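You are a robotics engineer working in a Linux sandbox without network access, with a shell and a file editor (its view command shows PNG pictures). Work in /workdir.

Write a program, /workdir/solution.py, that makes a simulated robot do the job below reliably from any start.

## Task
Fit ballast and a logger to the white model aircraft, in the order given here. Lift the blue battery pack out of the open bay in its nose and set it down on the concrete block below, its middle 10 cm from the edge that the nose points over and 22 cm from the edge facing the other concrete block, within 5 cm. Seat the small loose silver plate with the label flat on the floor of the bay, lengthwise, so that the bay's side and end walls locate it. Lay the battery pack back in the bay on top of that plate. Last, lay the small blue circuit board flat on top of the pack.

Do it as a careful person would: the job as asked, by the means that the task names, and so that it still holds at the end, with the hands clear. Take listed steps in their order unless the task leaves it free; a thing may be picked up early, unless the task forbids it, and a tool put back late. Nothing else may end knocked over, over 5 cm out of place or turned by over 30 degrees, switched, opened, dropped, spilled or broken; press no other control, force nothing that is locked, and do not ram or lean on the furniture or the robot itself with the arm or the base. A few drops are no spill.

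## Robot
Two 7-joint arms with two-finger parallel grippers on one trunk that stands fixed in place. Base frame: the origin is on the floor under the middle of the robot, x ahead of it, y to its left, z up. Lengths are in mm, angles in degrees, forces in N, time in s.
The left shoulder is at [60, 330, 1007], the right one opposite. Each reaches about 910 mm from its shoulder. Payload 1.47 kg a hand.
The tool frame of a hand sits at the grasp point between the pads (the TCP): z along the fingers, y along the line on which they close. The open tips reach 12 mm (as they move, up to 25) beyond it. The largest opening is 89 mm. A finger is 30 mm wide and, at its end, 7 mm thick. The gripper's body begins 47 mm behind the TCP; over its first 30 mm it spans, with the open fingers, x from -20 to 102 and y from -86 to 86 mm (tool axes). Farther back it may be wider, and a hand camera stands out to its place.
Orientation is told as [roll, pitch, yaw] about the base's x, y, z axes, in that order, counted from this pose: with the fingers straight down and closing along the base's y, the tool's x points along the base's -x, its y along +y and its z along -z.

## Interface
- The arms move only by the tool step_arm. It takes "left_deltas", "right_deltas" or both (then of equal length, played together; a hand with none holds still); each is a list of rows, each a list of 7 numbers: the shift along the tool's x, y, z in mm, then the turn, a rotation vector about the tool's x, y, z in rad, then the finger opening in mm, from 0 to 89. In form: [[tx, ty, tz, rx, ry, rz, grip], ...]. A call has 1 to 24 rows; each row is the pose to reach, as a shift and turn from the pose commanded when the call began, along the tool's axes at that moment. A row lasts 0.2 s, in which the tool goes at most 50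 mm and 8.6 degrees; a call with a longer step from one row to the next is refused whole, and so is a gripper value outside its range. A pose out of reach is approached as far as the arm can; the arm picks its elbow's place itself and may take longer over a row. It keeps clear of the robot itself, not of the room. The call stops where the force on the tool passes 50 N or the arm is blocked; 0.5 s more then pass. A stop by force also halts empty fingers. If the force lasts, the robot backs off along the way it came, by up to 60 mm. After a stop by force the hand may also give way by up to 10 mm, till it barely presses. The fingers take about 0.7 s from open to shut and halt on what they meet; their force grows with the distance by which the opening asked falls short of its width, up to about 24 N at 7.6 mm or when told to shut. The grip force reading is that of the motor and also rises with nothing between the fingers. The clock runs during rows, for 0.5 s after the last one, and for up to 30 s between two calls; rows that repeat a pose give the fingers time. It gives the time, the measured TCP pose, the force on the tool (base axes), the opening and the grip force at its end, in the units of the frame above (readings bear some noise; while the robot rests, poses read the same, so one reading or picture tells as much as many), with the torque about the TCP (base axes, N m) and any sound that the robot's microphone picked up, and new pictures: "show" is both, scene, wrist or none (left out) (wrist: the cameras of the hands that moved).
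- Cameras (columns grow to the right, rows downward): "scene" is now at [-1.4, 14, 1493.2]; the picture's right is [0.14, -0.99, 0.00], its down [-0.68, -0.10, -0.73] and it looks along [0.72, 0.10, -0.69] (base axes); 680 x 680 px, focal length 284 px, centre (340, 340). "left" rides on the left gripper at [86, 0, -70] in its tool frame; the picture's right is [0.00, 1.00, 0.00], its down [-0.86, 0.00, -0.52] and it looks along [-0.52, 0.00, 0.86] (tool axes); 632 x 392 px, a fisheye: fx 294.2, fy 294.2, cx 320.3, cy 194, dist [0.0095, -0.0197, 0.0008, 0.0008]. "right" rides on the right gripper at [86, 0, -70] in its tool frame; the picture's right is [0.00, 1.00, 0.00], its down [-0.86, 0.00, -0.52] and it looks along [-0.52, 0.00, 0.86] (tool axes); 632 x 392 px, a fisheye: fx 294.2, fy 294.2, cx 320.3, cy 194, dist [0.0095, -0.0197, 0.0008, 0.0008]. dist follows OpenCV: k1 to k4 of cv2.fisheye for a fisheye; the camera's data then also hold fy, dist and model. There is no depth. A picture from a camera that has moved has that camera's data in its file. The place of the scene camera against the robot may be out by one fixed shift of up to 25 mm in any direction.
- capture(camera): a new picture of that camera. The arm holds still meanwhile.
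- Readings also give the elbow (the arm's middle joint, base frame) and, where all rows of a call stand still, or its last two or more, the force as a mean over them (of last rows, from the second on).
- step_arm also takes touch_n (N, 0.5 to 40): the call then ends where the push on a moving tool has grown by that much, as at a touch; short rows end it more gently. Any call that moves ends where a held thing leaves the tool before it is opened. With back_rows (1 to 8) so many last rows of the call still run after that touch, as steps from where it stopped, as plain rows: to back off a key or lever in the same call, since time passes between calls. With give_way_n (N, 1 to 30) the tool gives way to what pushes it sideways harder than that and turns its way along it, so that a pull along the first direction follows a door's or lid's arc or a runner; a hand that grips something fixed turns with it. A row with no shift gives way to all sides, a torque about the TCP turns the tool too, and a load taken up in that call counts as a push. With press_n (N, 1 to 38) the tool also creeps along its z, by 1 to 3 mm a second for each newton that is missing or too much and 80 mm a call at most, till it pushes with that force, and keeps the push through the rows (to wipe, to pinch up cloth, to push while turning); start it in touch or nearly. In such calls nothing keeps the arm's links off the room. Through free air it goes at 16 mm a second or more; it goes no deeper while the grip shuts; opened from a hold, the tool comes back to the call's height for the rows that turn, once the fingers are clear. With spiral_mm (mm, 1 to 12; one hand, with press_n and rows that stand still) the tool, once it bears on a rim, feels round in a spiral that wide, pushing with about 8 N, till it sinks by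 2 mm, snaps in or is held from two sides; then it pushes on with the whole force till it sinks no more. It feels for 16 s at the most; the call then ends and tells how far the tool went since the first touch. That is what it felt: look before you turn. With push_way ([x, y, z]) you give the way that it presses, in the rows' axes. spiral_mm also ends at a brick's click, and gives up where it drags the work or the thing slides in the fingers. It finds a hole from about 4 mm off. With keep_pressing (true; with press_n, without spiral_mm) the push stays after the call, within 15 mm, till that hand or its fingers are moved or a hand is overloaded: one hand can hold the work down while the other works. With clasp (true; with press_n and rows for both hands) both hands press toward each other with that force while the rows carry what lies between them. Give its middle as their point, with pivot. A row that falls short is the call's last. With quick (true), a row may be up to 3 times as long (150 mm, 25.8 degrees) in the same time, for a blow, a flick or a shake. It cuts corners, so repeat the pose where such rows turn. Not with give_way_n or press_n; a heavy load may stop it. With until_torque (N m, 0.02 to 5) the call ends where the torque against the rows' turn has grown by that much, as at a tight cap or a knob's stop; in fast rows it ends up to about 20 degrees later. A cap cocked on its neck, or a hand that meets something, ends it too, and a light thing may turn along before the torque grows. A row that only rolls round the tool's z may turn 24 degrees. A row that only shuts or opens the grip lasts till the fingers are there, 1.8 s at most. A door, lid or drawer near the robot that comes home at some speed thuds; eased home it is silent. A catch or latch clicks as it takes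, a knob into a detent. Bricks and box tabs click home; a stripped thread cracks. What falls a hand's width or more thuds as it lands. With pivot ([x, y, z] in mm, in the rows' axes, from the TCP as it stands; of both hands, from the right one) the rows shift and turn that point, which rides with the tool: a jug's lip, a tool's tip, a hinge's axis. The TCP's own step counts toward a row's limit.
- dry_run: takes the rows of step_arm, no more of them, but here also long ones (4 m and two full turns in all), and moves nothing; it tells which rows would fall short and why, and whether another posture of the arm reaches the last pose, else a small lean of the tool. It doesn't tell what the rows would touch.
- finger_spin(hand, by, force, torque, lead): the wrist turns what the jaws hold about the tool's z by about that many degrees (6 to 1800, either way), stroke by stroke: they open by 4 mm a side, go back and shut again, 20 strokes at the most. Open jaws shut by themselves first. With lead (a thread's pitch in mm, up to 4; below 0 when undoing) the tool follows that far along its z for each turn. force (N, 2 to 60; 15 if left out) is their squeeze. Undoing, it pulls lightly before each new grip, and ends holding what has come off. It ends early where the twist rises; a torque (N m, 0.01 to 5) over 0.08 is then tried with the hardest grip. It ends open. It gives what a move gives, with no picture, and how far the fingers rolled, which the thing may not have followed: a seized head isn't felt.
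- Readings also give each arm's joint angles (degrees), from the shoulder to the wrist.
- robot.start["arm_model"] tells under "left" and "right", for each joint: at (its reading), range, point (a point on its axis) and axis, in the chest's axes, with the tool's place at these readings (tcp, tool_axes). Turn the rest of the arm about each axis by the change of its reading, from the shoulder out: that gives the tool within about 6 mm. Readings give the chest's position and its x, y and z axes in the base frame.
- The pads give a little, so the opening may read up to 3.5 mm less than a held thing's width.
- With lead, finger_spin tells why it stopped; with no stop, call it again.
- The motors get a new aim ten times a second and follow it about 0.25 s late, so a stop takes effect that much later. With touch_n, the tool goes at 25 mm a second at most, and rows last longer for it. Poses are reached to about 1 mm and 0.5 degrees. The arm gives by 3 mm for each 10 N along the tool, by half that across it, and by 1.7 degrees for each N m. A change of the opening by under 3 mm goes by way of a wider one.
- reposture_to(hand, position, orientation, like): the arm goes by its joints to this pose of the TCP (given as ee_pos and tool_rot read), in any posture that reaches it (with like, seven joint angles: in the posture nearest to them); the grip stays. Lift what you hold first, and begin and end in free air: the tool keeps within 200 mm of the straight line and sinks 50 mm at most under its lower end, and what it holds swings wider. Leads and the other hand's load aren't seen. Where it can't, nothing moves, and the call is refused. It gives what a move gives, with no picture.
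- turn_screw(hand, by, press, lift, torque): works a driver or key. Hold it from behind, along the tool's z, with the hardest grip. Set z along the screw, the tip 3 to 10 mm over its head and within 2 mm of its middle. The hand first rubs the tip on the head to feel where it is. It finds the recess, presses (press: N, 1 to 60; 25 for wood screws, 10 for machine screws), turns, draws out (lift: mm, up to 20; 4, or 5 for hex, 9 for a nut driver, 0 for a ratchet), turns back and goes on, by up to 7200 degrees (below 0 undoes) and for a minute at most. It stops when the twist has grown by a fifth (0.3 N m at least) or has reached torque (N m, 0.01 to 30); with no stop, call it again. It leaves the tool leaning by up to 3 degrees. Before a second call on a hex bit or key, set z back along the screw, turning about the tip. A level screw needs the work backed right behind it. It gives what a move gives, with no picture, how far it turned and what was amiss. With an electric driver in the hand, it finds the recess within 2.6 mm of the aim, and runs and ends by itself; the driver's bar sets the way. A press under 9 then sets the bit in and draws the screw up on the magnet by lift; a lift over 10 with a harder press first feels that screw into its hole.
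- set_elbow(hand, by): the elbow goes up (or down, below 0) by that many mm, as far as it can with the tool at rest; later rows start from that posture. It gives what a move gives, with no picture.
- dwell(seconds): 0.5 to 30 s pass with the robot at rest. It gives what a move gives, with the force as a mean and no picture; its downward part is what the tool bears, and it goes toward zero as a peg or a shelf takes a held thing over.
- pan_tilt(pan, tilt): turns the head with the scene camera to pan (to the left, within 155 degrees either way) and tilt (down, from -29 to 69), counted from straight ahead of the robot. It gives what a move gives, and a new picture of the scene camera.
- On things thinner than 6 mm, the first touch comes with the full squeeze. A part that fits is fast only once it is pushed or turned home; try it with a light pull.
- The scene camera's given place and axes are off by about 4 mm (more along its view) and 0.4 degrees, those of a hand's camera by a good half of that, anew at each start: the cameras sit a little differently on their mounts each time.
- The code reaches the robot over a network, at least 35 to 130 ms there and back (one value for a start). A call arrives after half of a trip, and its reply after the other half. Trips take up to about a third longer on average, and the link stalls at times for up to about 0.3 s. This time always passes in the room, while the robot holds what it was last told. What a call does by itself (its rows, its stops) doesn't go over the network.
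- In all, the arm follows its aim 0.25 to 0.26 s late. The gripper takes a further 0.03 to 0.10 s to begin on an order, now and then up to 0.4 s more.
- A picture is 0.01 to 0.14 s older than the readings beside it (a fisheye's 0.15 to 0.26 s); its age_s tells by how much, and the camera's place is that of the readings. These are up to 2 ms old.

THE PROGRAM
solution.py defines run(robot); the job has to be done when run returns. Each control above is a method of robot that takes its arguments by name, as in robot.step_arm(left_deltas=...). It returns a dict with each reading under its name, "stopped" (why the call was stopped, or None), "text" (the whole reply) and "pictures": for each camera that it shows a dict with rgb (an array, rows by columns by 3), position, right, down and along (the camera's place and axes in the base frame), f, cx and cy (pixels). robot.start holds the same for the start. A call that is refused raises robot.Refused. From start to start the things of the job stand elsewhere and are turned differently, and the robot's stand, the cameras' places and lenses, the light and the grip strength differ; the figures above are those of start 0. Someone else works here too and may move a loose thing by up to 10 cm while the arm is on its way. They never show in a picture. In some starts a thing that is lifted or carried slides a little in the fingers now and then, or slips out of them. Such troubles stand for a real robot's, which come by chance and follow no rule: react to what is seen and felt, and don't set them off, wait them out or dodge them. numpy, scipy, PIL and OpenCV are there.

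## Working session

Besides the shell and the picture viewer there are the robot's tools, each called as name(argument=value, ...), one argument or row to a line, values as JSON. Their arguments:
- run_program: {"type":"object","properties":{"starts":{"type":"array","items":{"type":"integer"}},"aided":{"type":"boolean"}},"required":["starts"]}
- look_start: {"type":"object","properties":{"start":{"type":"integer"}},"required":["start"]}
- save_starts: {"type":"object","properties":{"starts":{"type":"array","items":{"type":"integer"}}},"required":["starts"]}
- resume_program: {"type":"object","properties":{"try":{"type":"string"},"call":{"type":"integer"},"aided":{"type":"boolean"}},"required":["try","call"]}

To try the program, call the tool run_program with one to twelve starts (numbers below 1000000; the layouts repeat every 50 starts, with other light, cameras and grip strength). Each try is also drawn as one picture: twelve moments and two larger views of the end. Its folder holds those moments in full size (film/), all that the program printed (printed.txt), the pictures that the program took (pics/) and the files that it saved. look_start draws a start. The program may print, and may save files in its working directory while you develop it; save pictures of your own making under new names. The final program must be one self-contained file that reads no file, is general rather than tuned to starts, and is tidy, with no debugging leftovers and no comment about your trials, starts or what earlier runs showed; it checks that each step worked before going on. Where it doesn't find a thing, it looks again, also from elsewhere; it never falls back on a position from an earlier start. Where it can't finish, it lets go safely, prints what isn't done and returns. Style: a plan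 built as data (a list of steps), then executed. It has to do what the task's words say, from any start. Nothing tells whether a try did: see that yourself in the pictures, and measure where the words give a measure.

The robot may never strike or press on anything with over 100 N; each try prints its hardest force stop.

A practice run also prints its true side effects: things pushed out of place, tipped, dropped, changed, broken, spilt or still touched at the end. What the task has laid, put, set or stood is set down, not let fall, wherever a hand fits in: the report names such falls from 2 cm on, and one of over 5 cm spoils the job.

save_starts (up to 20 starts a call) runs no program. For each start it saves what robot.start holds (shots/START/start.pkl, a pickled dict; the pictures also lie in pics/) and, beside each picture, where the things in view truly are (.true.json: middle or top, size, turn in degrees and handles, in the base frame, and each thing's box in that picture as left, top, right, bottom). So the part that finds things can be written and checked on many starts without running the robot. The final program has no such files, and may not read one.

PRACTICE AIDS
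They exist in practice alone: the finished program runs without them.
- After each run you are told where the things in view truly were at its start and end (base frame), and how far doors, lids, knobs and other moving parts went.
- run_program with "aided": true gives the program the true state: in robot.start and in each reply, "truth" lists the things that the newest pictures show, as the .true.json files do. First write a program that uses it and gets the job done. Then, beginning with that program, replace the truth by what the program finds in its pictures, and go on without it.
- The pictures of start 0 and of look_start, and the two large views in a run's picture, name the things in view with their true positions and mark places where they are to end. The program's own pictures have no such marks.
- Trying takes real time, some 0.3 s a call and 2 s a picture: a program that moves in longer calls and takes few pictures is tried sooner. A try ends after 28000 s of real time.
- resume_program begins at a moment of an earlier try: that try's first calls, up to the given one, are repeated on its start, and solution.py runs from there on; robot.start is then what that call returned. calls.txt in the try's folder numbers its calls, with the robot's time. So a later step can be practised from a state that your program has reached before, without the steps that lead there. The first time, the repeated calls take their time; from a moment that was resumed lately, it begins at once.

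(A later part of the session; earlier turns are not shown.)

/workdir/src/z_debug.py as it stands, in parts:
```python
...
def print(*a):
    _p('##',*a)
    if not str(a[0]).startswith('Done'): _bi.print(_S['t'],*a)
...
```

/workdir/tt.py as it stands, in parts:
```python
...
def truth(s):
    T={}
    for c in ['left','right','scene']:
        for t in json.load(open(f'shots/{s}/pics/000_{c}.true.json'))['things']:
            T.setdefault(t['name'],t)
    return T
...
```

```bash
cd /workdir; cut -c1-230 runs/008_start12/log.txt
```

```text
   2.2    . 1 r [280.4, -420.8, 1280.1] [0.3, -0.1, 0.1] w 89.0 0.1 F [0.5, 1.1, -0.1] [55, -42, -28, 86, -24, 129, -162]   
   5.4    . 2 l [519.7, 80.0, 1200.0] [0.0, 30.3, 150.3] w 89.0 0.1 F [-0.2, -0.1, -0.7] [101, 58, -127, 97, 70, 93, -41]   
   5.4 ## Done: bring the arms into their working postures
   6.1    . 3 l [519.9, 80.0, 1199.8] [0.4, 29.7, 149.8] w 89.0 0.0 F [-0.5, -0.2, -0.4] [101, 57, -126, 97, 70, 94, -41]   
   7.1    . 4 l [519.9, 80.1, 1199.9] [0.3, 29.7, 149.9] w 89.0 0.0 F [1.5, 1.0, 0.1] [101, 57, -126, 97, 70, 94, -41]  PIC 
   7.1 find find_from_afar v 0 battery pack None s 0.0 m None true [699.0, 109.0, 1005.0] -124.0 0
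   7.1 find find_from_afar v 0 battery pack None s 0.0 m None true [699.0, 109.0, 1005.0] -124.0 0
   7.1 find find_from_afar v 0 battery pack None s 0.0 m None true [699.0, 109.0, 1005.0] -124.0 0
   7.1 find find_from_afar v 0 battery pack None s 0.42 m None true [699.0, 109.0, 1005.0] -124.0 0
   7.1 find find_from_afar v 0 battery pack None s 0.33 m None true [699.0, 109.0, 1005.0] -124.0 0
   7.1 find find_from_afar v 0 battery pack None s 0.48 m None true [699.0, 109.0, 1005.0] -124.0 0
   7.1 find find_from_afar v 0 battery pack None s 0.1 m None true [699.0, 109.0, 1005.0] -124.0 0
   7.1 find find_from_afar v 0 battery pack None s 0.12 m None true [699.0, 109.0, 1005.0] -124.0 0
   7.1 find find_from_afar v 0 battery pack None s 0.08 m None true [699.0, 109.0, 1005.0] -124.0 0
   7.1 find find_from_afar v 0 battery pack None s 0.51 m None true [699.0, 109.0, 1005.0] -124.0 0
   7.1 find find_from_afar v 0 battery pack None s 0.51 m None true [699.0, 109.0, 1005.0] -124.0 0
   7.1 find find_from_afar v 0 battery pack None s 0.51 m None true [699.0, 109.0, 1005.0] -124.0 0
   7.1 find find_from_afar v 0 battery pack [699.1, 115.9, 994.4, 0.0, 0.0, 145.7] s 0.7 m 1.0 true [699.0, 109.0, 1005.0] -124.0 0 ERR [  0.1   6.9 -10.6]
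  10.3    . 5 l [677.9, 129.5, 1058.2] [-0.1, 14.7, 145.3] w 89.0 0.0 F [0.0, 0.5, -0.4] [62, 57, -93, 70, 70, 92, -46]   
  11.3    . 6 l [677.8, 129.6, 1058.0] [-0.2, 14.8, 145.4] w 89.0 0.0 F [-0.8, 0.5, 0.1] [62, 57, -93, 70, 70, 92, -46]  PIC 
  11.3 find locate15 v 1 battery pack [696.1, 113.7, 1003.6, -0.2, -0.0, 145.9] s 0.88 m 1.0 true [699.0, 109.0, 1005.0] -124.0 0 ERR [-2.9  4.7 -1.4]
  11.3 calib [-5.2, -1.6, 1.4, 0.2, 0.2, -0.0] 1.0
  12.5    . 7 l [674.4, 127.1, 1067.4] [-0.2, 14.8, 145.4] w 89.0 0.0 F [-0.4, 1.3, 0.0] [62, 57, -95, 70, 71, 94, -46]   
  13.4    . 8 l [674.4, 127.0, 1067.3] [-0.2, 14.8, 145.4] w 89.0 0.0 F [-0.1, 0.0, -0.5] [62, 57, -95, 69, 71, 94, -46]  PIC 
  13.4 find locate15 v 2 battery pack [698.6, 109.4, 1005.9, 0.7, -0.2, 145.6] s 0.9 m 1.0 true [699.0, 109.0, 1005.0] -124.0 0 ERR [-0.4  0.4  0.9]
  13.4 ## Done: find the aircraft's bay
  15.3    . 9 l [559.3, -14.1, 1060.7] [0.0, 24.7, 145.3] w 89.0 0.0 F [-1.1, 0.8, 0.2] [99, 62, -106, 97, 75, 82, -39]   
  16.3    . 10 l [559.4, -14.1, 1060.8] [0.0, 24.7, 145.3] w 89.0 0.0 F [-1.4, -0.1, 0.7] [99, 62, -106, 97, 75, 82, -39]  PIC 
  16.3 find find_from_afar v 3 circuit board None s 0.51 m None true [653.0, -42.0, 554.0] 93.0 0
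  16.3 find find_from_afar v 3 circuit board None s 0.5 m None true [653.0, -42.0, 554.0] 93.0 0
  16.3 find find_from_afar v 3 circuit board None s 0.49 m None true [653.0, -42.0, 554.0] 93.0 0
  16.3 find find_from_afar v 3 circuit board [652.6, -39.8, 549.5, -0.0, -0.0, -87.3] s 0.8 m 1.0 true [653.0, -42.0, 554.0] 93.0 0 ERR [-0.4  2.2 -4.5]
  16.3 block [462.2, -11.6, 545.0, 0.0, 0.0, 133.6] 0.97 [690.4, 67.9, 545.0, 0.0, 0.0, 133.6]
  16.3 ## Done: find the concrete block
  20.1    . 11 l [556.3, -13.2, 735.0] [0.0, 24.7, 145.3] w 89.0 0.1 F [-1.1, -0.3, -0.2] [99, 83, -76, 110, 109, 58, -53]   
  21.0    . 12 l [556.3, -13.3, 735.1] [0.0, 24.7, 145.3] w 89.0 0.0 F [0.8, 0.1, -0.6] [99, 83, -76, 110, 109, 58, -53]  PIC 
  21.0 find find_from_afar v 4 circuit board [653.2, -41.1, 551.6, -0.0, -0.0, -87.3] s 0.81 m 1.0 true [653.0, -42.0, 554.0] 93.0 0 ERR [ 0.2  0.9 -2.4]
  21.0 find survey_block230 v 4 plate [576.8, -14.7, 548.3, 0.0, 0.0, -28.4] s 0.96 m 0.88 true [577.0, -15.0, 552.0] -28.0 0 ERR [-0.2  0.3 -3.7]
  21.0 ## Done: see what lies on the block
  27.0    . 13 l [678.5, 123.5, 1069.1] [0.0, 14.7, 145.3] w 89.0 0.0 F [-0.2, 0.2, -0.6] [60, 57, -93, 67, 70, 94, -45]   
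  28.0    . 14 l [678.5, 123.5, 1069.0] [0.0, 14.7, 145.3] w 89.0 0.0 F [-0.4, -0.2, 0.6] [60, 57, -93, 67, 70, 94, -45]  PIC 
  28.0 find locate15 v 5 battery pack [698.5, 109.5, 1005.5, 0.8, -0.7, 145.9] s 0.88 m 1.0 true [699.0, 109.0, 1005.0] -124.0 0 ERR [-0.5  0.5  0.5]
  28.0 Grip(turn=0, lean=10, shift=0, width=30, gap=3) ['PARKING']
  29.9    . 15 l [694.7, 111.5, 1059.4] [0.0, 9.5, 145.4] w 35.9 0.1 F [-0.1, 1.2, 0.3] [48, 59, -88, 49, 70, 100, -37]   
  30.8    . 16 l [694.8, 111.6, 1059.4] [0.0, 9.5, 145.4] w 35.9 0.2 F [-1.0, -0.9, 0.3] [48, 59, -88, 49, 70, 100, -37]  PIC 
  30.8 find hover15 v 6 battery pack [698.7, 109.2, 1006.3, 0.8, 0.0, 145.7] s 0.86 m 1.0 true [699.0, 109.0, 1005.0] -124.0 0 ERR [-0.3  0.2  1.3]
  32.1    . 17 l [694.9, 110.7, 1050.2] [0.0, 9.5, 145.4] w 35.9 0.0 F [-0.9, 0.0, -0.3] [50, 59, -88, 52, 70, 99, -38]   
  36.2    . 18 l [694.9, 111.3, 1029.0] [0.0, 9.5, 145.3] w 36.3 0.2 F [-0.5, 0.0, 1.2] [53, 60, -87, 57, 69, 96, -40] T  stopped in row 18 (left hand): touch
  36.2 feel pick_up [695.1, 111.5, 1030.1, 180.0, -10.0, -34.3] err -1.1 xy [-0.2, -0.2]
  36.9    . 19 l [694.7, 111.4, 1029.2] [0.1, 10.2, 145.9] w 36.3 0.0 F [-0.8, -0.7, 1.0] [54, 60, -88, 59, 70, 95, -40]   
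  38.1    . 20 l [694.6, 111.7, 1029.5] [0.1, 10.3, 145.9] w 29.8 27.1 F [0.1, 0.8, 1.7] [54, 60, -88, 59, 70, 95, -40]   
  39.6    . 21 l [695.4, 111.6, 1059.2] [0.1, 10.2, 145.9] w 29.8 28.0 F [0.0, -0.7, -1.6] [49, 58, -86, 51, 69, 98, -37]   
  44.9    . 22 l [687.3, 69.6, 612.7] [0.1, 10.2, 145.9] w 29.8 28.1 F [1.0, -0.2, -1.5] [60, 95, -71, 68, 96, 63, -46]   
  45.9    . 23 l [687.3, 69.5, 612.4] [0.1, 10.2, 145.9] w 29.8 27.4 F [-0.7, -0.1, -0.8] [60, 95, -71, 68, 96, 63, -46]  PIC 
  45.9 find check_hold v 7 battery pack [691.7, 66.5, 589.0, 0.1, 0.2, 145.8] s 0.83 m 0.95 true [691.0, 67.0, 588.0] -124.0 0 ERR [ 0.7 -0.5  1. ]
  47.4    . 24 l [686.5, 70.1, 590.1] [0.1, 10.2, 145.9] w 29.8 27.7 F [0.5, 0.0, -1.8] [59, 97, -69, 66, 97, 61, -46]   
  49.0    . 25 l [687.5, 69.4, 585.3] [0.1, 10.3, 145.9] w 29.8 28.0 F [1.1, -0.1, 0.1] [58, 98, -69, 65, 97, 60, -45] T  stopped in row 6 (left hand): touch
  49.0 feel set_down [686.1, 70.8, 581.6, -180.0, -10.0, -34.2] err 3.7 xy [1.4, -1.4]
  50.4    . 26 l [687.5, 69.4, 585.3] [0.1, 10.3, 145.9] w 33.9 0.0 F [-0.1, 1.1, -0.1] [58, 98, -69, 65, 97, 60, -45]   
  51.6    . 27 l [686.5, 69.5, 615.7] [0.1, 10.3, 145.9] w 33.9 0.1 F [1.6, -0.3, 0.4] [60, 94, -69, 69, 95, 62, -46]   
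  53.5    . 28 l [555.9, -72.0, 660.9] [-0.1, 10.2, 145.8] w 88.8 0.0 F [0.4, -0.5, -0.1] [87, 87, -70, 86, 92, 62, -34]   
  54.6    . 29 l [556.1, -71.9, 660.8] [-0.1, 10.2, 145.8] w 88.8 0.0 F [-0.2, 0.2, 0.6] [87, 87, -70, 86, 92, 62, -34]  PIC 
  54.6 find locate15 v 8 battery pack [690.8, 67.4, 559.8, 0.2, -0.1, 145.6] s 0.74 m 1.0 true [691.0, 67.0, 561.0] -124.0 0 ERR [-0.2  0.4 -1.2]
  54.6 ## Done: set the battery pack down on the block
  56.1    . 30 l [558.7, -13.7, 740.9] [-0.3, 24.9, 145.7] w 88.8 0.0 F [-0.8, -0.5, -1.2] [98, 79, -74, 110, 105, 54, -53]   
  57.1    . 31 l [558.8, -14.0, 740.8] [-0.3, 24.8, 145.6] w 88.8 0.0 F [-0.3, 1.0, -0.1] [98, 79, -74, 110, 105, 54, -53]  PIC 
  57.1 find locate15 v 9 plate [576.5, -14.8, 548.5, -0.0, 0.0, -28.7] s 0.96 m 0.82 true [577.0, -15.0, 552.0] -28.0 0 ERR [-0.5  0.2 -3.5]
  57.1 Grip(turn=0, lean=0, shift=0, width=30, gap=7) ['ACROSS_PACK']
  58.9    . 32 l [576.6, -14.3, 615.7] [-0.1, -0.1, 151.4] w 43.6 0.1 F [0.0, 0.4, -0.5] [76, 91, -69, 76, 86, 69, -29]   
  59.9    . 33 l [576.6, -14.8, 616.1] [-0.1, 0.0, 151.4] w 43.6 0.0 F [-0.2, 0.1, -0.1] [76, 91, -69, 77, 86, 69, -29]  PIC 
  59.9 find hover15 v 10 plate [576.5, -15.1, 550.2, 0.0, 0.1, -28.5] s 0.92 m 0.97 true [577.0, -15.0, 552.0] -28.0 0 ERR [-0.5 -0.1 -1.8]
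  61.5    . 34 l [576.1, -15.1, 585.1] [-0.1, 0.0, 151.4] w 43.6 0.1 F [0.0, -1.0, 0.4] [74, 94, -66, 74, 87, 66, -28]   
  64.0    . 35 l [576.2, -15.0, 573.6] [0.0, 0.0, 151.4] w 43.6 0.0 F [0.2, 0.4, 0.5] [73, 95, -65, 72, 87, 65, -28] T  stopped in row 10 (left hand): touch
  64.0 feel pick_up [576.5, -15.1, 574.3, 180.0, 0.0, -28.5] err -0.7 xy [-0.3, 0.1]
  64.8    . 36 l [576.2, -15.0, 573.6] [-0.1, 0.0, 151.9] w 43.6 0.1 F [0.5, -0.4, -0.4] [73, 95, -65, 72, 87, 65, -27]   
  66.0    . 37 l [576.6, -15.7, 575.1] [0.0, 0.1, 151.8] w 29.8 27.8 F [0.0, -0.4, 2.8] [73, 94, -65, 72, 87, 65, -27]   
  67.4    . 38 l [576.4, -14.8, 614.6] [0.0, 0.1, 151.8] w 29.8 27.2 F [0.1, -0.1, -0.3] [75, 90, -66, 77, 84, 67, -28]   
  67.4 ## Setback: there is no clear way for the arm
  68.6    . 39 l [586.6, -4.2, 614.8] [0.0, 0.1, 160.6] w 29.8 27.7 F [0.5, -0.5, -0.3] [74, 91, -68, 76, 85, 68, -21]   
  69.6    . 40 l [586.4, -4.1, 614.8] [0.0, 0.1, 160.6] w 29.8 27.5 F [-0.3, 0.0, -1.0] [74, 91, -68, 76, 85, 68, -21]  PIC 
  69.6 find check_hold v 11 plate [586.3, -4.0, 590.5, -0.2, -0.6, 160.6] s 0.73 m 0.97 true [587.0, -4.0, 592.0] -19.0 0 ERR [-0.7  0.  -1.5]
  71.1    . 41 l [586.4, -3.8, 585.8] [0.0, 0.8, 160.6] w 29.8 28.1 F [-0.4, -0.6, 0.5] [72, 93, -65, 74, 86, 64, -20]   
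  73.7    . 42 l [586.3, -3.8, 575.5] [0.0, 0.8, 160.6] w 29.8 27.6 F [0.4, 1.1, 0.2] [72, 94, -64, 73, 86, 64, -20] T  stopped in row 10 (left hand): touch
  73.7 feel set_down [586.1, -3.8, 576.5, 179.8, -0.7, -19.3] err -1.0 xy [0.2, 0.0]
  75.0    . 43 l [586.3, -3.8, 575.4] [0.0, 0.8, 160.6] w 33.8 0.0 F [-0.7, 0.1, 0.2] [72, 94, -64, 73, 86, 64, -20]   
  76.4    . 44 l [586.0, -4.4, 615.1] [0.0, 0.8, 160.6] w 33.8 0.1 F [-0.5, -0.2, 0.4] [74, 89, -66, 77, 84, 66, -21]   
  78.0    . 45 l [559.1, -14.0, 739.8] [-0.3, 24.9, 146.0] w 88.9 0.1 F [0.0, 0.3, -0.1] [96, 75, -71, 110, 103, 51, -54]   
  79.0    . 46 l [559.2, -14.1, 739.4] [-0.3, 24.8, 146.0] w 88.9 0.0 F [0.5, 0.2, -0.2] [96, 75, -71, 110, 103, 51, -54]  PIC 
  79.0 find locate15 v 12 plate [586.3, -2.9, 548.0, -0.0, 0.0, -19.1] s 0.94 m 0.84 true [587.0, -4.0, 552.0] -19.0 0 ERR [-0.7  1.1 -4. ]
  79.0 Grip(turn=0, lean=5, shift=0, width=30, gap=7) ['ACROSS_PACK']
  80.8    . 47 l [584.0, -2.3, 615.3] [-0.1, 4.9, 160.8] w 43.7 0.0 F [0.1, 0.2, -0.2] [77, 89, -65, 82, 87, 61, -24]   
  81.8    . 48 l [584.0, -2.5, 615.6] [-0.1, 5.0, 160.7] w 43.7 0.1 F [0.2, -0.3, -0.2] [77, 89, -65, 82, 88, 61, -24]  PIC 
  81.8 find hover15 v 13 plate [586.4, -3.8, 550.1, 0.0, 0.2, -19.3] s 0.94 m 0.95 true [587.0, -4.0, 552.0] -19.0 0 ERR [-0.6  0.2 -1.9]
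  83.4    . 49 l [582.9, -3.4, 585.1] [-0.1, 5.0, 160.7] w 43.7 0.0 F [0.3, -0.3, -0.1] [76, 91, -63, 79, 88, 58, -23]   
  85.9    . 50 l [583.8, -3.0, 574.9] [-0.1, 5.0, 160.7] w 43.7 0.1 F [0.0, 0.6, 0.4] [75, 92, -62, 78, 89, 57, -23] T  stopped in row 10 (left hand): touch
  85.9 feel pick_up [584.4, -3.1, 574.8, 180.0, -5.0, -19.3] err 0.1 xy [-0.6, 0.1]
  86.7    . 51 l [584.7, -3.4, 575.1] [-0.1, 5.0, 160.7] w 43.7 0.1 F [1.1, 0.5, -0.8] [75, 92, -62, 78, 89, 57, -23]   
  88.0    . 52 l [585.3, -3.7, 577.4] [-0.1, 5.0, 160.7] w 30.0 27.8 F [-0.2, 0.1, 3.7] [75, 92, -62, 78, 88, 58, -23]   
  89.4    . 53 l [584.9, -2.5, 615.8] [0.0, 5.0, 160.7] w 30.0 28.4 F [0.0, 0.1, -0.7] [77, 87, -63, 82, 86, 59, -24]   
  92.2    . 54 l [690.2, 67.0, 614.7] [-0.1, 4.9, -124.3] w 30.0 27.9 F [-0.2, 0.4, 0.7] [52, 96, -70, 52, 78, 68, 57]   
  93.2    . 55 l [690.1, 66.9, 614.8] [-0.1, 4.9, -124.4] w 30.0 27.5 F [0.5, 0.0, -0.6] [52, 96, -70, 52, 78, 68, 57]  PIC 
  93.2 find check_hold v 14 plate [690.9, 68.5, 588.6, 0.7, -1.3, -124.4] s 0.74 m 0.78 true [691.0, 68.0, 590.0] 56.0 2 ERR [-0.1  0.5 -1.4]
  94.2    . 56 l [690.3, 65.6, 608.6] [-0.8, 6.0, -124.4] w 30.0 27.4 F [-0.8, -0.1, 0.3] [51, 97, -71, 49, 77, 68, 59]   
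  96.6    . 57 l [689.5, 64.4, 599.5] [-0.8, 5.9, -124.3] w 30.0 27.7 F [-0.2, 0.2, 1.3] [50, 98, -70, 48, 77, 68, 60] T  stopped in row 9 (left hand): touch
  96.6 feel set_down [689.9, 65.2, 600.4, -179.2, -6.2, 55.5] err -0.9 xy [-0.4, -0.8]
  98.0    . 58 l [689.9, 65.5, 599.5] [-0.8, 5.9, -124.4] w 34.3 0.1 F [0.4, 0.1, -0.2] [50, 98, -70, 48, 77, 67, 60]   
  99.0    . 59 l [690.3, 64.3, 615.7] [-0.8, 5.9, -124.4] w 34.3 0.1 F [-0.8, -1.3, -0.6] [51, 96, -70, 50, 76, 68, 59]   
 102.2    . 60 l [560.1, -13.3, 738.9] [0.1, 25.0, 145.7] w 88.6 0.0 F [0.5, -0.1, 0.6] [95, 72, -69, 109, 102, 48, -56]   
 103.2    . 61 l [560.2, -13.4, 738.9] [0.1, 24.9, 145.8] w 88.6 0.0 F [-0.7, 0.1, 0.2] [95, 72, -69, 109, 102, 48, -55]  PIC 
 103.2 find locate15 v 15 plate [689.7, 67.0, 574.3, -0.0, 0.0, 56.3] s 0.97 m 0.88 true [690.0, 67.0, 574.0] 56.0 0 ERR [-0.3  0.   0.3]
 103.2 ## Setback: there is no way to grip the plate
 104.5    . 62 l [560.2, -13.3, 738.9] [0.1, 24.9, 145.8] w 88.6 0.0 F [0.4, 0.1, -0.4] [95, 72, -69, 109, 102, 48, -55]   
 105.5    . 63 l [560.2, -13.3, 738.9] [0.1, 24.9, 145.8] w 88.6 0.0 F [0.8, 0.9, -0.3] [95, 72, -69, 109, 102, 48, -55]  PIC 
 105.5 find locate15 v 16 plate [689.7, 67.1, 574.3, 0.0, 0.0, 56.3] s 0.97 m 0.89 true [690.0, 67.0, 574.0] 56.0 0 ERR [-0.3  0.1  0.3]
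 105.5 ## Setback: there is no way to grip the plate
 106.8    . 64 l [560.2, -13.3, 738.9] [0.1, 24.9, 145.8] w 88.6 0.0 F [0.2, 0.0, 0.4] [95, 72, -69, 109, 102, 48, -55]   
 107.8    . 65 l [560.2, -13.3, 738.9] [0.1, 24.9, 145.8] w 88.6 0.1 F [0.3, -0.4, -0.2] [95, 72, -69, 109, 102, 48, -55]  PIC 
 107.8 find locate15 v 17 plate [689.6, 66.9, 574.8, 0.0, 0.0, 56.3] s 0.97 m 0.86 true [690.0, 67.0, 574.0] 56.0 0 ERR [-0.4 -0.1  0.8]
 107.8 ## Setback: there is no way to grip the plate
 109.1    . 66 l [560.2, -13.3, 738.9] [0.1, 24.9, 145.8] w 88.6 0.0 F [-0.7, -0.1, -0.3] [95, 72, -69, 109, 102, 48, -55]   
 110.1    . 67 l [560.2, -13.3, 738.9] [0.1, 24.9, 145.8] w 88.6 0.0 F [0.5, -0.3, 0.3] [95, 72, -69, 109, 102, 48, -55]  PIC 
 110.1 find locate15 v 18 plate [689.3, 66.6, 575.7, 0.0, 0.1, 56.3] s 0.98 m 0.76 true [690.0, 67.0, 574.0] 56.0 0 ERR [-0.7 -0.4  1.7]
 110.1 ## Setback: there is no way to grip the plate
 111.4    . 68 l [560.2, -13.3, 738.9] [0.1, 24.9, 145.8] w 88.6 0.1 F [-0.7, 0.3, 0.2] [95, 72, -69, 109, 102, 48, -55]   
 112.4    . 69 l [560.2, -13.3, 738.9] [0.1, 24.9, 145.8] w 88.6 0.1 F [0.2, -0.7, 0.5] [95, 72, -69, 109, 102, 48, -55]  PIC 
 112.4 find locate15 v 19 plate [689.6, 67.0, 574.5, 0.0, 0.0, 56.3] s 0.97 m 0.88 true [690.0, 67.0, 574.0] 56.0 0 ERR [-0.4  0.   0.5]
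 112.4 ## Setback: there is no way to grip the plate
 113.7    . 70 l [560.2, -13.3, 738.9] [0.1, 24.9, 145.8] w 88.6 0.1 F [0.6, -0.2, -0.4] [95, 72, -69, 109, 102, 48, -55]   
 114.7    . 71 l [560.2, -13.3, 738.9] [0.1, 24.9, 145.8] w 88.6 0.0 F [1.0, 0.0, 0.2] [95, 72, -69, 109, 102, 48, -55]  PIC 
 114.7 find locate15 v 20 plate [689.7, 67.0, 574.5, 0.0, 0.0, 56.3] s 0.97 m 0.88 true [690.0, 67.0, 574.0] 56.0 0 ERR [-0.3  0.   0.5]
 114.7 ## Setback: there is no way to grip the plate
 116.0    . 72 l [560.2, -13.3, 738.9] [0.1, 24.9, 145.8] w 88.6 0.0 F [-0.1, -0.3, 0.8] [95, 72, -69, 109, 102, 48, -55]   
 117.0    . 73 l [560.2, -13.3, 738.9] [0.1, 24.9, 145.8] w 88.6 0.1 F [0.5, 0.7, 0.1] [95, 72, -69, 109, 102, 48, -55]  PIC 
 117.0 find locate15 v 21 plate [689.7, 67.1, 574.2, 0.0, 0.0, 56.3] s 0.97 m 0.88 true [690.0, 67.0, 574.0] 56.0 0 ERR [-0.3  0.1  0.2]
 117.0 ## Setback: there is no way to grip the plate
 118.3    . 74 l [560.2, -13.3, 738.9] [0.1, 24.9, 145.8] w 88.6 0.0 F [-0.2, 0.0, -0.3] [95, 72, -69, 109, 102, 48, -55]   
 119.5    . 75 l [560.2, -13.3, 738.9] [0.1, 24.9, 145.8] w 88.6 0.0 F [-0.4, -0.6, 0.5] [95, 72, -69, 109, 102, 48, -55]  PIC 
 119.5 find locate15 v 22 plate [689.5, 66.8, 575.2, 0.0, 0.0, 56.3] s 0.97 m 0.81 true [690.0, 67.0, 574.0] 56.0 0 ERR [-0.5 -0.2  1.2]
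 119.5 ## Setback: there is no way to grip the plate
 120.8    . 76 l [560.2, -13.3, 738.9] [0.1, 24.9, 145.8] w 88.6 0.0 F [0.0, 0.2, -0.6] [95, 72, -69, 109, 102, 48, -55]   
 121.7    . 77 l [560.2, -13.3, 738.9] [0.1, 24.9, 145.8] w 88.6 0.0 F [-0.2, 0.8, 0.1] [95, 72, -69, 109, 102, 48, -55]  PIC 
 121.7 find locate15 v 23 plate [689.6, 66.9, 574.8, 0.0, 0.0, 56.3] s 0.98 m 0.85 true [690.0, 67.0, 574.0] 56.0 0 ERR [-0.4 -0.1  0.8]
 121.7 ## Setback: there is no way to grip the plate
 126.0    . 78 l [510.4, 19.0, 1143.9] [0.1, 25.0, 145.8] w 88.6 0.0 F [1.0, -1.0, -0.5] [111, 49, -114, 98, 59, 82, -35]   
 126.0 ## Not done: seat the plate on the floor of the bay; lay the battery pack on the plate; lay the circuit board on the pack; get the hand clear
```

```bash
cd /workdir; cat tt.py; python3 r1.py; python3 -c "
import tt
for k,v in tt.truth(12).items(): print(k,v)
"
```

```text
import json,pickle,glob
import numpy as np
def truth(s):
    T={}
    for c in ['left','right','scene']:
        for t in json.load(open(f'shots/{s}/pics/000_{c}.true.json'))['things']:
            T.setdefault(t['name'],t)
    return T
def start(s): return pickle.load(open(f'shots/{s}/start.pkl','rb'))
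if __name__=='__main__':
  for s in range(40):
    T=truth(s); d=start(s)
    o=f'{s:2d} '
    for n in ['battery pack','aircraft battery bay','concrete block top','shim','circuit board']:
        t=T.get(n)
        if t: o+=f"{n[:4]} {[int(x) for x in t.get('centre',t.get('top'))]} {t['yaw']:.0f} {[int(x) for x in t['size']]}| "
        else: o+=n+' none|'
    print(o, T['aircraft propeller']['now'], d['chest position'], d['head pan, tilt'])
[[-175.  175.]
 [-116.  118.]
 [-175.  175.]
 [  -3.  181.]
 [-175.  175.]
 [ -95.  178.]
 [-175.  175.]]
(699, 109) 146 [(1015, 25, -15, 3), (1030, 18, -14, 7), (1045, 23, -14, 12), (1060, 23, -14, 17), (1075, 24, -14, 23), (590, 47, -33, 0)]
(699, 109) 236 [(1015, 24, 74, 3), (1030, 18, 75, 7), (1045, 23, 75, 12), (1060, 17, 75, 17), (1075, 24, 75, 23), (590, 47, 56, 0)]
(699, 109) 56 [(1015, 24, -105, 2), (1030, 18, -104, 7), (1045, 23, -104, 12), (1060, 28, -104, 17), (1075, 18, -104, 22), (590, 47, -123, 0)]
(663, 74) 146 [(1015, 44, -31, 0), (1030, 38, -29, 0), (1045, 28, -25, 0), (1060, 25, -11, 3), (1075, 17, -10, 8), (590, 57, -33, 0)]
(663, 74) 236 [(1015, 43, 57, 0), (1030, 38, 59, 0), (1045, 29, 63, 0), (1060, 25, 78, 3), (1075, 18, 79, 8), (590, 57, 56, 0)]
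(663, 74) 56 [(1015, 44, -120, 0), (1030, 39, -118, 0), (1045, 30, -115, 0), (1060, 25, -101, 3), (1075, 17, -100, 8), (590, 57, -123, 0)]
(628, 39) 146 [(1015, 54, -31, 0), (1030, 50, -30, 0), (1045, 45, -28, 0), (1060, 40, -26, 0), (1075, 31, -22, 0), (590, 63, -31, 0)]
(628, 39) 236 [(1015, 54, 57, 0), (1030, 50, 58, 0), (1045, 45, 60, 0), (1060, 39, 62, 0), (1075, 30, 66, 0), (590, 63, 58, 0)]
(628, 39) 56 [(1015, 55, -120, 0), (1030, 51, -118, 0), (1045, 46, -117, 0), (1060, 40, -115, 0), (1075, 32, -112, 0), (590, 63, -121, 0)]
(663, 145) 146 [(1015, 58, -42, 0), (1030, 54, -41, 0), (1045, 50, -40, 0), (1060, 45, -38, 0), (1075, 39, -36, 0), (590, 69, -44, 0)]
(663, 145) 236 [(1015, 57, 45, 0), (1030, 54, 47, 0), (1045, 50, 48, 0), (1060, 45, 50, 0), (1075, 39, 53, 0), (590, 70, 45, 0)]
(663, 145) 56 [(1015, 59, -130, 0), (1030, 55, -129, 0), (1045, 51, -128, 0), (1060, 46, -126, 0), (1075, 40, -124, 0), (590, 69, -134, 0)]
(557, 109) 146 [(1015, 87, -47, 0), (1030, 85, -46, 0), (1045, 83, -45, 0), (1060, 80, -45, 0), (1075, 77, -44, 0), (590, 94, -47, 0)]
(557, 109) 236 [(1015, 87, 40, 0), (1030, 84, 40, 0), (1045, 82, 41, 0), (1060, 79, 42, 0), (1075, 76, 42, 0), (590, 94, 43, 0)]
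(557, 109) 56 [(1015, 88, -132, 0), (1030, 86, -132, 0), (1045, 84, -131, 0), (1060, 81, -130, 0), (1075, 78, -129, 0), (590, 94, -137, 0)]
[[  60.  330. 1007.]
 [  60.  330. 1007.]
 [ 100.   40.  998.]
 [ 148.   47.  977.]
 [ 470.   45.  837.]
 [ 470.   45.  837.]
 [ 544.   63.  740.]] [543.99910399  63.00036166 590.00024517]
battery pack {'name': 'battery pack', 'centre': [699.0, 109.0, 1005.0], 'size': [30.0, 70.0, 22.0], 'yaw': -124.0, 'tilt': 0, 'foot_top_z': [994.0, 1016.0], 'box': [280, 303, 309, 328]}
concrete block top {'name': 'concrete block top', 'top': [643.0, 21.0, 550.0], 'size': [200.0, 120.0], 'yaw': -135.0}
shim {'name': 'shim', 'centre': [577.0, -15.0, 552.0], 'size': [60.0, 30.0, 4.0], 'yaw': -28.0, 'tilt': 0, 'foot_top_z': [550.0, 554.0], 'box': [254, 156, 271, 176]}
aircraft battery bay {'name': 'aircraft battery bay', 'top': [699.0, 109.0, 994.0], 'size': [35.0, 77.0], 'yaw': -124.0}
circuit board {'name': 'circuit board', 'centre': [653.0, -42.0, 554.0], 'size': [60.0, 40.0, 9.0], 'yaw': 93.0, 'tilt': 0, 'foot_top_z': [550.0, 559.0], 'box': [247, 182, 267, 194]}
aircraft propeller {'name': 'aircraft propeller', 'centre': [580.0, 198.0, 976.0], 'moves': 'turns', 'axis': [-0.83, 0.56, -0.03], 'pivot': [605.0, 181.0, 977.0], 'now': -0.0, 'shut_open': [0.0, 360.0], 'box': [293, 250, 378, 281]}
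```

View /workdir/runs/008_start0/film.png

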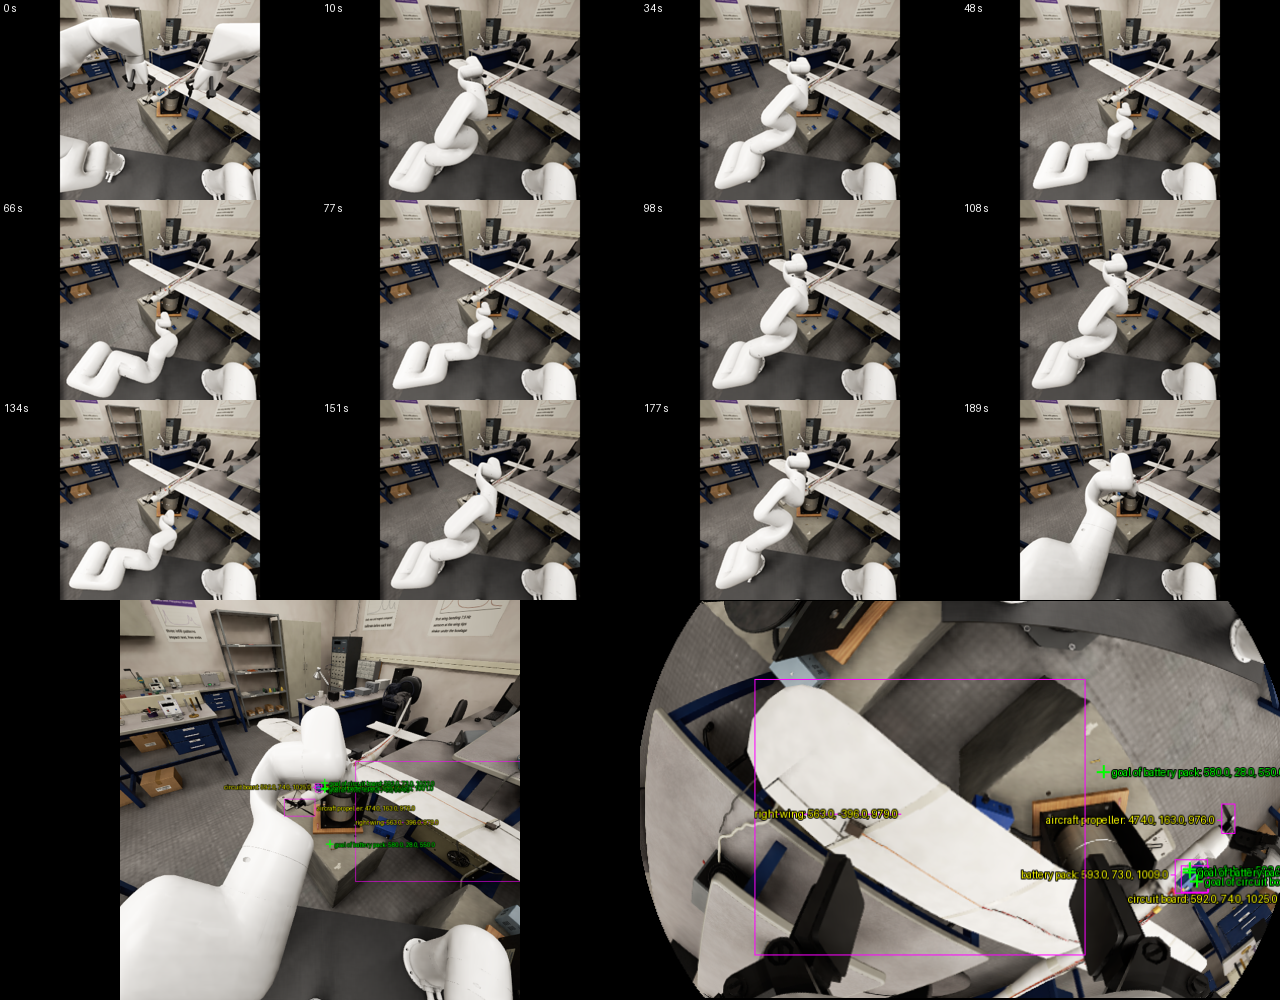

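```bash
cd /workdir; cat vw.py; for s in 0 1 6 16 22; do echo == $s; grep -E "Grip\(|##|feel " runs/008_start$s/log.txt | cut -c1-150; done
```

```text
import pickle,sys,cv2,numpy as np
# vw.py out cols scale run:idx ...
out,cols,sc=sys.argv[1],int(sys.argv[2]),float(sys.argv[3]); ims=[];crop=None
for a in sys.argv[4:]:
    if ':' not in a: crop=[int(x) for x in a.split(',')];continue
    r,i=a.split(':');V=pickle.load(open(f'runs/{r}/views.pkl','rb'))
    for k in i.split(','):
        im=cv2.imdecode(V[int(k)]['picture']['rgb'],1)[...,::-1]
        if crop: im=im[crop[1]:crop[3],crop[0]:crop[2]]
        im=cv2.resize(im,None,fx=sc,fy=sc,interpolation=cv2.INTER_CUBIC);cv2.putText(im,f'{r}:{k}',(4,14),0,0.5,(0,0,255),1);ims.append(im)
while len(ims)%cols: ims.append(ims[0]*0)
cv2.imwrite('v/'+out,np.vstack([np.hstack(ims[i:i+cols]) for i in range(0,len(ims),cols)]))
== 0
   5.1 ## Done: bring the arms into their working postures
  12.3 ## Done: find the aircraft's bay
  15.2 ## Done: find the concrete block
  19.6 ## Done: see what lies on the block
  26.6 Grip(turn=0, lean=0, shift=0, width=30, gap=3) ['PARKING']
  34.2 feel pick_up [592.8, 73.7, 1027.2, 180.0, 0.0, -34.4] err -0.5 xy [0.5, 0.8]
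  47.1 feel set_down [584.9, 28.7, 580.1, -179.9, 0.8, -49.0] err 3.1 xy [-0.1, -1.6]
  52.4 ## Done: set the battery pack down on the block
  54.9 Grip(turn=90, lean=0, shift=0, width=60, gap=7) ['ACROSS_PACK']
  57.6 Grip(turn=90, lean=0, shift=0, width=60, gap=7) ['ACROSS_PACK']
  66.0 feel pick_up [473.5, 22.1, 568.0, 180.0, 0.0, -42.5] err -0.4 xy [-0.1, 0.6]
  75.6 feel set_down [584.7, 30.8, 595.0, 179.8, -0.1, -48.3] err -1.6 xy [-0.0, 0.5]
  81.0 Grip(turn=90, lean=0, shift=0, width=60, gap=7) ['BAY_FLOOR']
  88.5 feel pick_up [584.6, 31.2, 581.6, 180.0, 0.0, -47.7] err None xy [-0.3, -0.4]
 101.7 feel set_down [594.8, 74.7, 1021.0, 170.5, 0.2, 55.9] err 8.1 xy [2.2, -0.1]
 105.5 feel set_down [593.9, 73.5, 1021.0, 170.5, 0.2, 55.9] err 1.8 xy [-0.9, 0.1]
 118.5 feel feels_seated [590.8, 75.3, 1025.0, 180.0, -12.1, -34.2] err 0.4 xy [-0.7, 0.8]
 118.5 ## Done: seat the plate on the floor of the bay
 124.6 Grip(turn=90, lean=20, shift=0, width=70, gap=7) ['ON_PLATE']
 133.9 feel pick_up [579.2, 25.0, 575.0, 180.0, -20.0, 41.2] err None xy [1.7, -1.1]
 148.2 feel set_down [590.0, 69.2, 1026.6, 180.0, -20.7, 55.9] err 0.2 xy [0.7, -0.5]
 154.9 ## Done: lay the battery pack on the plate
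 160.0 Grip(turn=90, lean=0, shift=0, width=60, gap=7) ['ON_PACK']
 167.9 feel pick_up [512.7, -103.7, 567.6, 180.0, 0.0, -51.1] err 0.1 xy [-0.4, -0.7]
 180.4 feel set_down [592.5, 74.9, 1040.8, 180.0, 0.0, 55.5] err 0.8 xy [0.1, -0.3]
 186.9 ## Done: lay the circuit board on the pack
 189.0 ## Done: get the hand clear
== 1
   5.2 ## Done: bring the arms into their working postures
  12.7 ## Done: find the aircraft's bay
  15.6 ## Done: find the concrete block
  19.9 ## Done: see what lies on the block
  26.8 Grip(turn=0, lean=0, shift=0, width=30, gap=3) ['PARKING']
  34.4 feel pick_up [663.4, 144.6, 1027.2, 180.0, 0.0, -34.2] err -0.4 xy [0.2, 1.0]
  38.7 ## Setback: the load slipped out of the fingers
  40.8 Grip(turn=0, lean=0, shift=0, width=30, gap=3) ['PARKING']
  46.4 feel pick_up [661.4, 145.0, 1027.2, 180.0, 0.0, -35.8] err 13.7 xy [0.9, 5.0]
  46.4 ## Setback: a finger came down on something beside the battery pack
  49.5 Grip(turn=0, lean=0, shift=0, width=30, gap=3) ['PARKING']
  56.6 feel pick_up [660.3, 145.3, 1027.2, 180.0, 0.0, -35.8] err -0.5 xy [1.2, -0.4]
  69.6 feel set_down [653.7, 100.6, 585.5, 179.8, -0.2, -49.2] err 3.0 xy [-0.5, -0.1]
  74.9 ## Done: set the battery pack down on the block
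  77.4 Grip(turn=0, lean=0, shift=0, width=30, gap=7) ['ACROSS_PACK']
  85.2 feel pick_up [536.6, 31.5, 574.4, -180.0, 0.0, -97.4] err -0.8 xy [0.9, -0.1]
  88.7 ## Setback: the load slipped out of the fingers
  92.2 Grip(turn=0, lean=0, shift=0, width=30, gap=7) ['ACROSS_PACK']
 100.4 feel pick_up [535.3, 31.9, 573.6, -180.0, 0.0, -97.1] err 0.3 xy [-1.2, -0.6]
 103.7 ## Setback: there is no clear way for the arm
 111.1 feel set_down [583.2, 15.2, 577.0, -179.9, 0.5, -34.1] err -1.7 xy [0.6, 0.2]
 116.7 Grip(turn=270, lean=0, shift=0, width=60, gap=7) ['ACROSS_PACK']
 125.5 feel pick_up [583.5, 15.1, 567.8, -180.0, 0.0, -124.0] err -0.4 xy [-0.1, 0.0]
 136.4 feel set_down [654.9, 102.4, 594.6, 179.7, -0.3, -49.1] err -1.4 xy [-0.4, -0.1]
 141.4 Grip(turn=270, lean=0, shift=0, width=60, gap=7) ['BAY_FLOOR']
 149.0 feel pick_up [653.9, 102.6, 581.4, 180.0, 0.0, -48.9] err None xy [0.4, 0.1]
 163.5 feel set_down [664.7, 144.3, 1021.3, 170.0, 0.0, 55.9] err 0.2 xy [0.9, -2.4]
 176.2 feel feels_seated [666.4, 142.2, 1025.1, 180.0, -12.0, -34.1] err 0.2 xy [-0.2, 1.4]
 176.2 ## Done: seat the plate on the floor of the bay
 182.2 Grip(turn=90, lean=20, shift=0, width=70, gap=7) ['ON_PLATE']
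 191.2 feel pick_up [649.2, 96.6, 574.8, 180.0, -20.0, 40.7] err None xy [-0.7, -1.0]
 207.3 feel set_down [659.7, 138.7, 1026.6, -179.9, -19.8, 55.7] err 0.1 xy [-1.0, 0.2]
 213.9 ## Done: lay the battery pack on the plate
 219.0 Grip(turn=0, lean=0, shift=0, width=40, gap=7) ['ON_PACK']
 226.7 feel pick_up [575.6, -43.8, 572.0, 180.0, 0.0, 2.3] err 0.3 xy [0.1, -2.0]
 239.9 feel set_down [660.1, 145.1, 1049.3, -179.5, -1.3, -34.4] err -1.9 xy [0.6, -0.5]
 243.9 ## Done: lay the circuit board on the pack
 246.1 ## Done: get the hand clear
== 6
   5.2 ## Done: bring the arms into their working postures
  11.8 ## Done: find the aircraft's bay
  14.7 ## Done: find the concrete block
  19.5 ## Done: see what lies on the block
  26.1 Grip(turn=0, lean=0, shift=0, width=30, gap=3) ['PARKING']
  34.0 feel pick_up [558.2, 108.8, 1028.9, 180.0, 0.0, -34.3] err -1.9 xy [0.5, -0.7]
  47.1 feel set_down [547.3, 65.6, 580.1, 179.9, 0.6, -49.2] err 3.2 xy [-1.6, 0.0]
  52.4 ## Done: set the battery pack down on the block
  55.0 Grip(turn=0, lean=0, shift=0, width=30, gap=7) ['ACROSS_PACK']
  62.9 feel pick_up [416.1, 26.1, 575.0, 180.0, 0.0, 8.6] err -1.1 xy [-0.6, 0.1]
  75.9 feel set_down [543.3, 66.7, 599.4, -179.9, -0.6, -139.8] err -2.1 xy [1.0, 0.4]
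  82.8 Grip(turn=90, lean=0, shift=0, width=60, gap=7) ['BAY_FLOOR']
  90.6 feel pick_up [544.7, 67.7, 581.8, 180.0, 0.0, -49.5] err None xy [-0.1, -0.7]
 104.9 feel set_down [559.4, 109.0, 1022.7, 170.5, -0.0, 55.8] err 0.1 xy [-0.3, -0.2]
 117.5 feel feels_seated [561.8, 108.3, 1026.8, -180.0, -12.0, -34.2] err -1.5 xy [0.2, -0.0]
 117.5 ## Done: seat the plate on the floor of the bay
 123.7 Grip(turn=90, lean=15, shift=0, width=70, gap=7) ['ON_PLATE']
 132.9 feel pick_up [541.6, 64.5, 574.4, 180.0, -15.0, 40.8] err None xy [0.3, -1.4]
 137.4 ## Setback: the load slipped out of the fingers
 141.2 Grip(turn=90, lean=15, shift=0, width=70, gap=7) ['ON_PLATE']
 150.5 feel pick_up [544.7, 66.1, 574.4, 180.0, -15.0, 41.9] err None xy [-0.3, 0.2]
 164.5 feel set_down [555.3, 104.3, 1029.7, -179.9, -16.6, 55.7] err 2.4 xy [2.4, 0.2]
 168.0 feel set_down [554.4, 103.1, 1029.7, -179.9, -16.6, 55.7] err -0.6 xy [-0.3, 0.3]
 174.9 ## Done: lay the battery pack on the plate
 180.0 Grip(turn=90, lean=0, shift=0, width=60, gap=7) ['ON_PACK']
 187.8 feel pick_up [475.1, -104.6, 567.8, 180.0, 0.0, -5.6] err -0.2 xy [0.1, -0.5]
 201.1 feel set_down [555.8, 107.3, 1042.7, 180.0, 0.0, 55.8] err 1.9 xy [-0.1, 0.7]
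 207.9 ## Done: lay the circuit board on the pack
 210.0 ## Done: get the hand clear
== 16
   5.4 ## Done: bring the arms into their working postures
  12.1 ## Done: find the aircraft's bay
  15.0 ## Done: find the concrete block
  19.3 ## Done: see what lies on the block
  26.0 Grip(turn=0, lean=0, shift=0, width=30, gap=3) ['PARKING']
  34.0 feel pick_up [557.8, 109.1, 1027.7, 180.0, 0.0, -34.4] err -0.6 xy [-0.6, -0.5]
  46.3 feel set_down [546.1, 66.4, 581.7, -180.0, 0.7, -49.2] err 4.2 xy [0.0, -0.3]
  51.5 ## Done: set the battery pack down on the block
  54.0 Grip(turn=0, lean=0, shift=0, width=30, gap=7) ['ACROSS_PACK']
  56.8 Grip(turn=0, lean=0, shift=0, width=30, gap=7) ['ACROSS_PACK']
  64.8 feel pick_up [456.6, 21.0, 574.7, 180.0, 0.0, -42.0] err -0.9 xy [0.1, -0.0]
  76.1 feel set_down [546.1, 68.1, 599.0, -179.8, -0.6, -139.2] err -1.8 xy [-0.8, 0.4]
  83.0 Grip(turn=90, lean=0, shift=0, width=60, gap=7) ['BAY_FLOOR']
  90.4 feel pick_up [544.9, 68.3, 581.7, 180.0, 0.0, -49.4] err None xy [0.1, -0.5]
  96.2 ## Setback: the load slipped out of the fingers
  98.6 Grip(turn=90, lean=0, shift=0, width=60, gap=7) ['ACROSS_PACK']
 106.2 feel pick_up [421.1, -10.3, 567.7, 180.0, 0.0, -31.7] err 0.1 xy [-3.8, 3.0]
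 115.8 feel set_down [546.3, 67.8, 595.2, 179.8, 0.2, -49.0] err -1.8 xy [-0.1, -0.6]
 121.0 Grip(turn=90, lean=0, shift=0, width=60, gap=7) ['BAY_FLOOR']
 128.6 feel pick_up [545.7, 67.7, 581.8, 180.0, 0.0, -48.6] err None xy [-0.0, -0.1]
 142.3 feel set_down [558.2, 109.3, 1021.8, 170.2, -0.6, 56.1] err 1.3 xy [-0.8, -0.7]
 154.3 feel feels_seated [557.0, 110.1, 1025.6, 180.0, -12.0, -34.2] err -0.4 xy [-0.1, -0.5]
 154.3 ## Done: seat the plate on the floor of the bay
 160.4 Grip(turn=90, lean=15, shift=0, width=70, gap=7) ['ON_PLATE']
 169.3 feel pick_up [542.6, 64.4, 574.4, 180.0, -15.0, 41.2] err None xy [2.4, 1.4]
 183.8 feel set_down [555.9, 107.1, 1027.3, -180.0, -15.5, 55.6] err 0.0 xy [0.5, -0.2]
 190.4 ## Done: lay the battery pack on the plate
 195.5 Grip(turn=90, lean=0, shift=0, width=60, gap=7) ['ON_PACK']
 203.2 feel pick_up [478.4, -66.6, 567.8, 180.0, 0.0, -47.4] err 0.1 xy [-0.7, -1.3]
 216.3 feel set_down [555.7, 109.0, 1042.1, 180.0, 0.0, 55.7] err -0.4 xy [-1.6, -1.0]
 222.7 ## Done: lay the circuit board on the pack
 224.9 ## Done: get the hand clear
== 22
   5.4 ## Done: bring the arms into their working postures
  13.1 ## Done: find the aircraft's bay
  16.0 ## Done: find the concrete block
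  20.5 ## Done: see what lies on the block
  27.6 Grip(turn=0, lean=0, shift=0, width=30, gap=3) ['PARKING']
  36.3 feel pick_up [627.9, 109.2, 1027.2, 180.0, 0.0, -34.3] err -0.1 xy [0.4, 1.3]
  39.8 ## Setback: the load slipped out of the fingers
  42.0 Grip(turn=0, lean=0, shift=0, width=30, gap=3) ['PARKING']
  50.3 feel pick_up [626.8, 110.0, 1027.2, 180.0, 0.0, -33.1] err -0.2 xy [-0.1, -0.7]
  64.7 feel set_down [621.5, 66.1, 583.5, 180.0, 1.1, -49.4] err 3.9 xy [-0.9, -1.9]
  70.2 ## Done: set the battery pack down on the block
  72.8 Grip(turn=270, lean=0, shift=-7, width=60, gap=7) ['ACROSS_PACK']
  82.2 feel pick_up [503.1, -46.1, 568.2, -180.0, 0.0, -132.6] err -0.4 xy [0.7, -0.1]
  93.8 feel set_down [626.0, 61.2, 595.6, 179.7, 1.9, -49.2] err -1.8 xy [-0.0, -0.0]
  99.2 Grip(turn=270, lean=0, shift=0, width=60, gap=7) ['BAY_FLOOR']
 107.0 feel pick_up [620.7, 67.4, 581.8, 180.0, 0.0, -48.8] err None xy [0.1, -0.4]
 121.9 feel set_down [629.7, 110.3, 1021.1, 170.4, 0.3, 55.6] err -0.1 xy [1.3, -2.6]
 134.2 feel feels_seated [631.5, 107.8, 1025.1, 180.0, -11.9, -34.4] err 0.3 xy [-0.5, 0.3]
 134.2 ## Done: seat the plate on the floor of the bay
 140.5 Grip(turn=90, lean=20, shift=0, width=70, gap=7) ['ON_PLATE']
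 149.8 feel pick_up [615.5, 61.6, 575.2, 180.0, -20.0, 40.6] err None xy [1.7, -2.6]
 165.9 feel set_down [624.4, 103.5, 1027.3, -180.0, -20.4, 55.5] err 0.0 xy [0.3, 0.1]
 172.8 ## Done: lay the battery pack on the plate
 178.0 Grip(turn=0, lean=0, shift=0, width=40, gap=7) ['ON_PACK']
 185.8 feel pick_up [532.3, -7.2, 572.4, 180.0, 0.0, -54.5] err -0.1 xy [-0.1, 0.9]
 198.9 feel set_down [626.6, 109.8, 1045.3, -180.0, -0.7, -34.6] err -0.5 xy [1.4, 0.4]
 203.4 ## Done: lay the circuit board on the pack
 205.6 ## Done: get the hand clear
```

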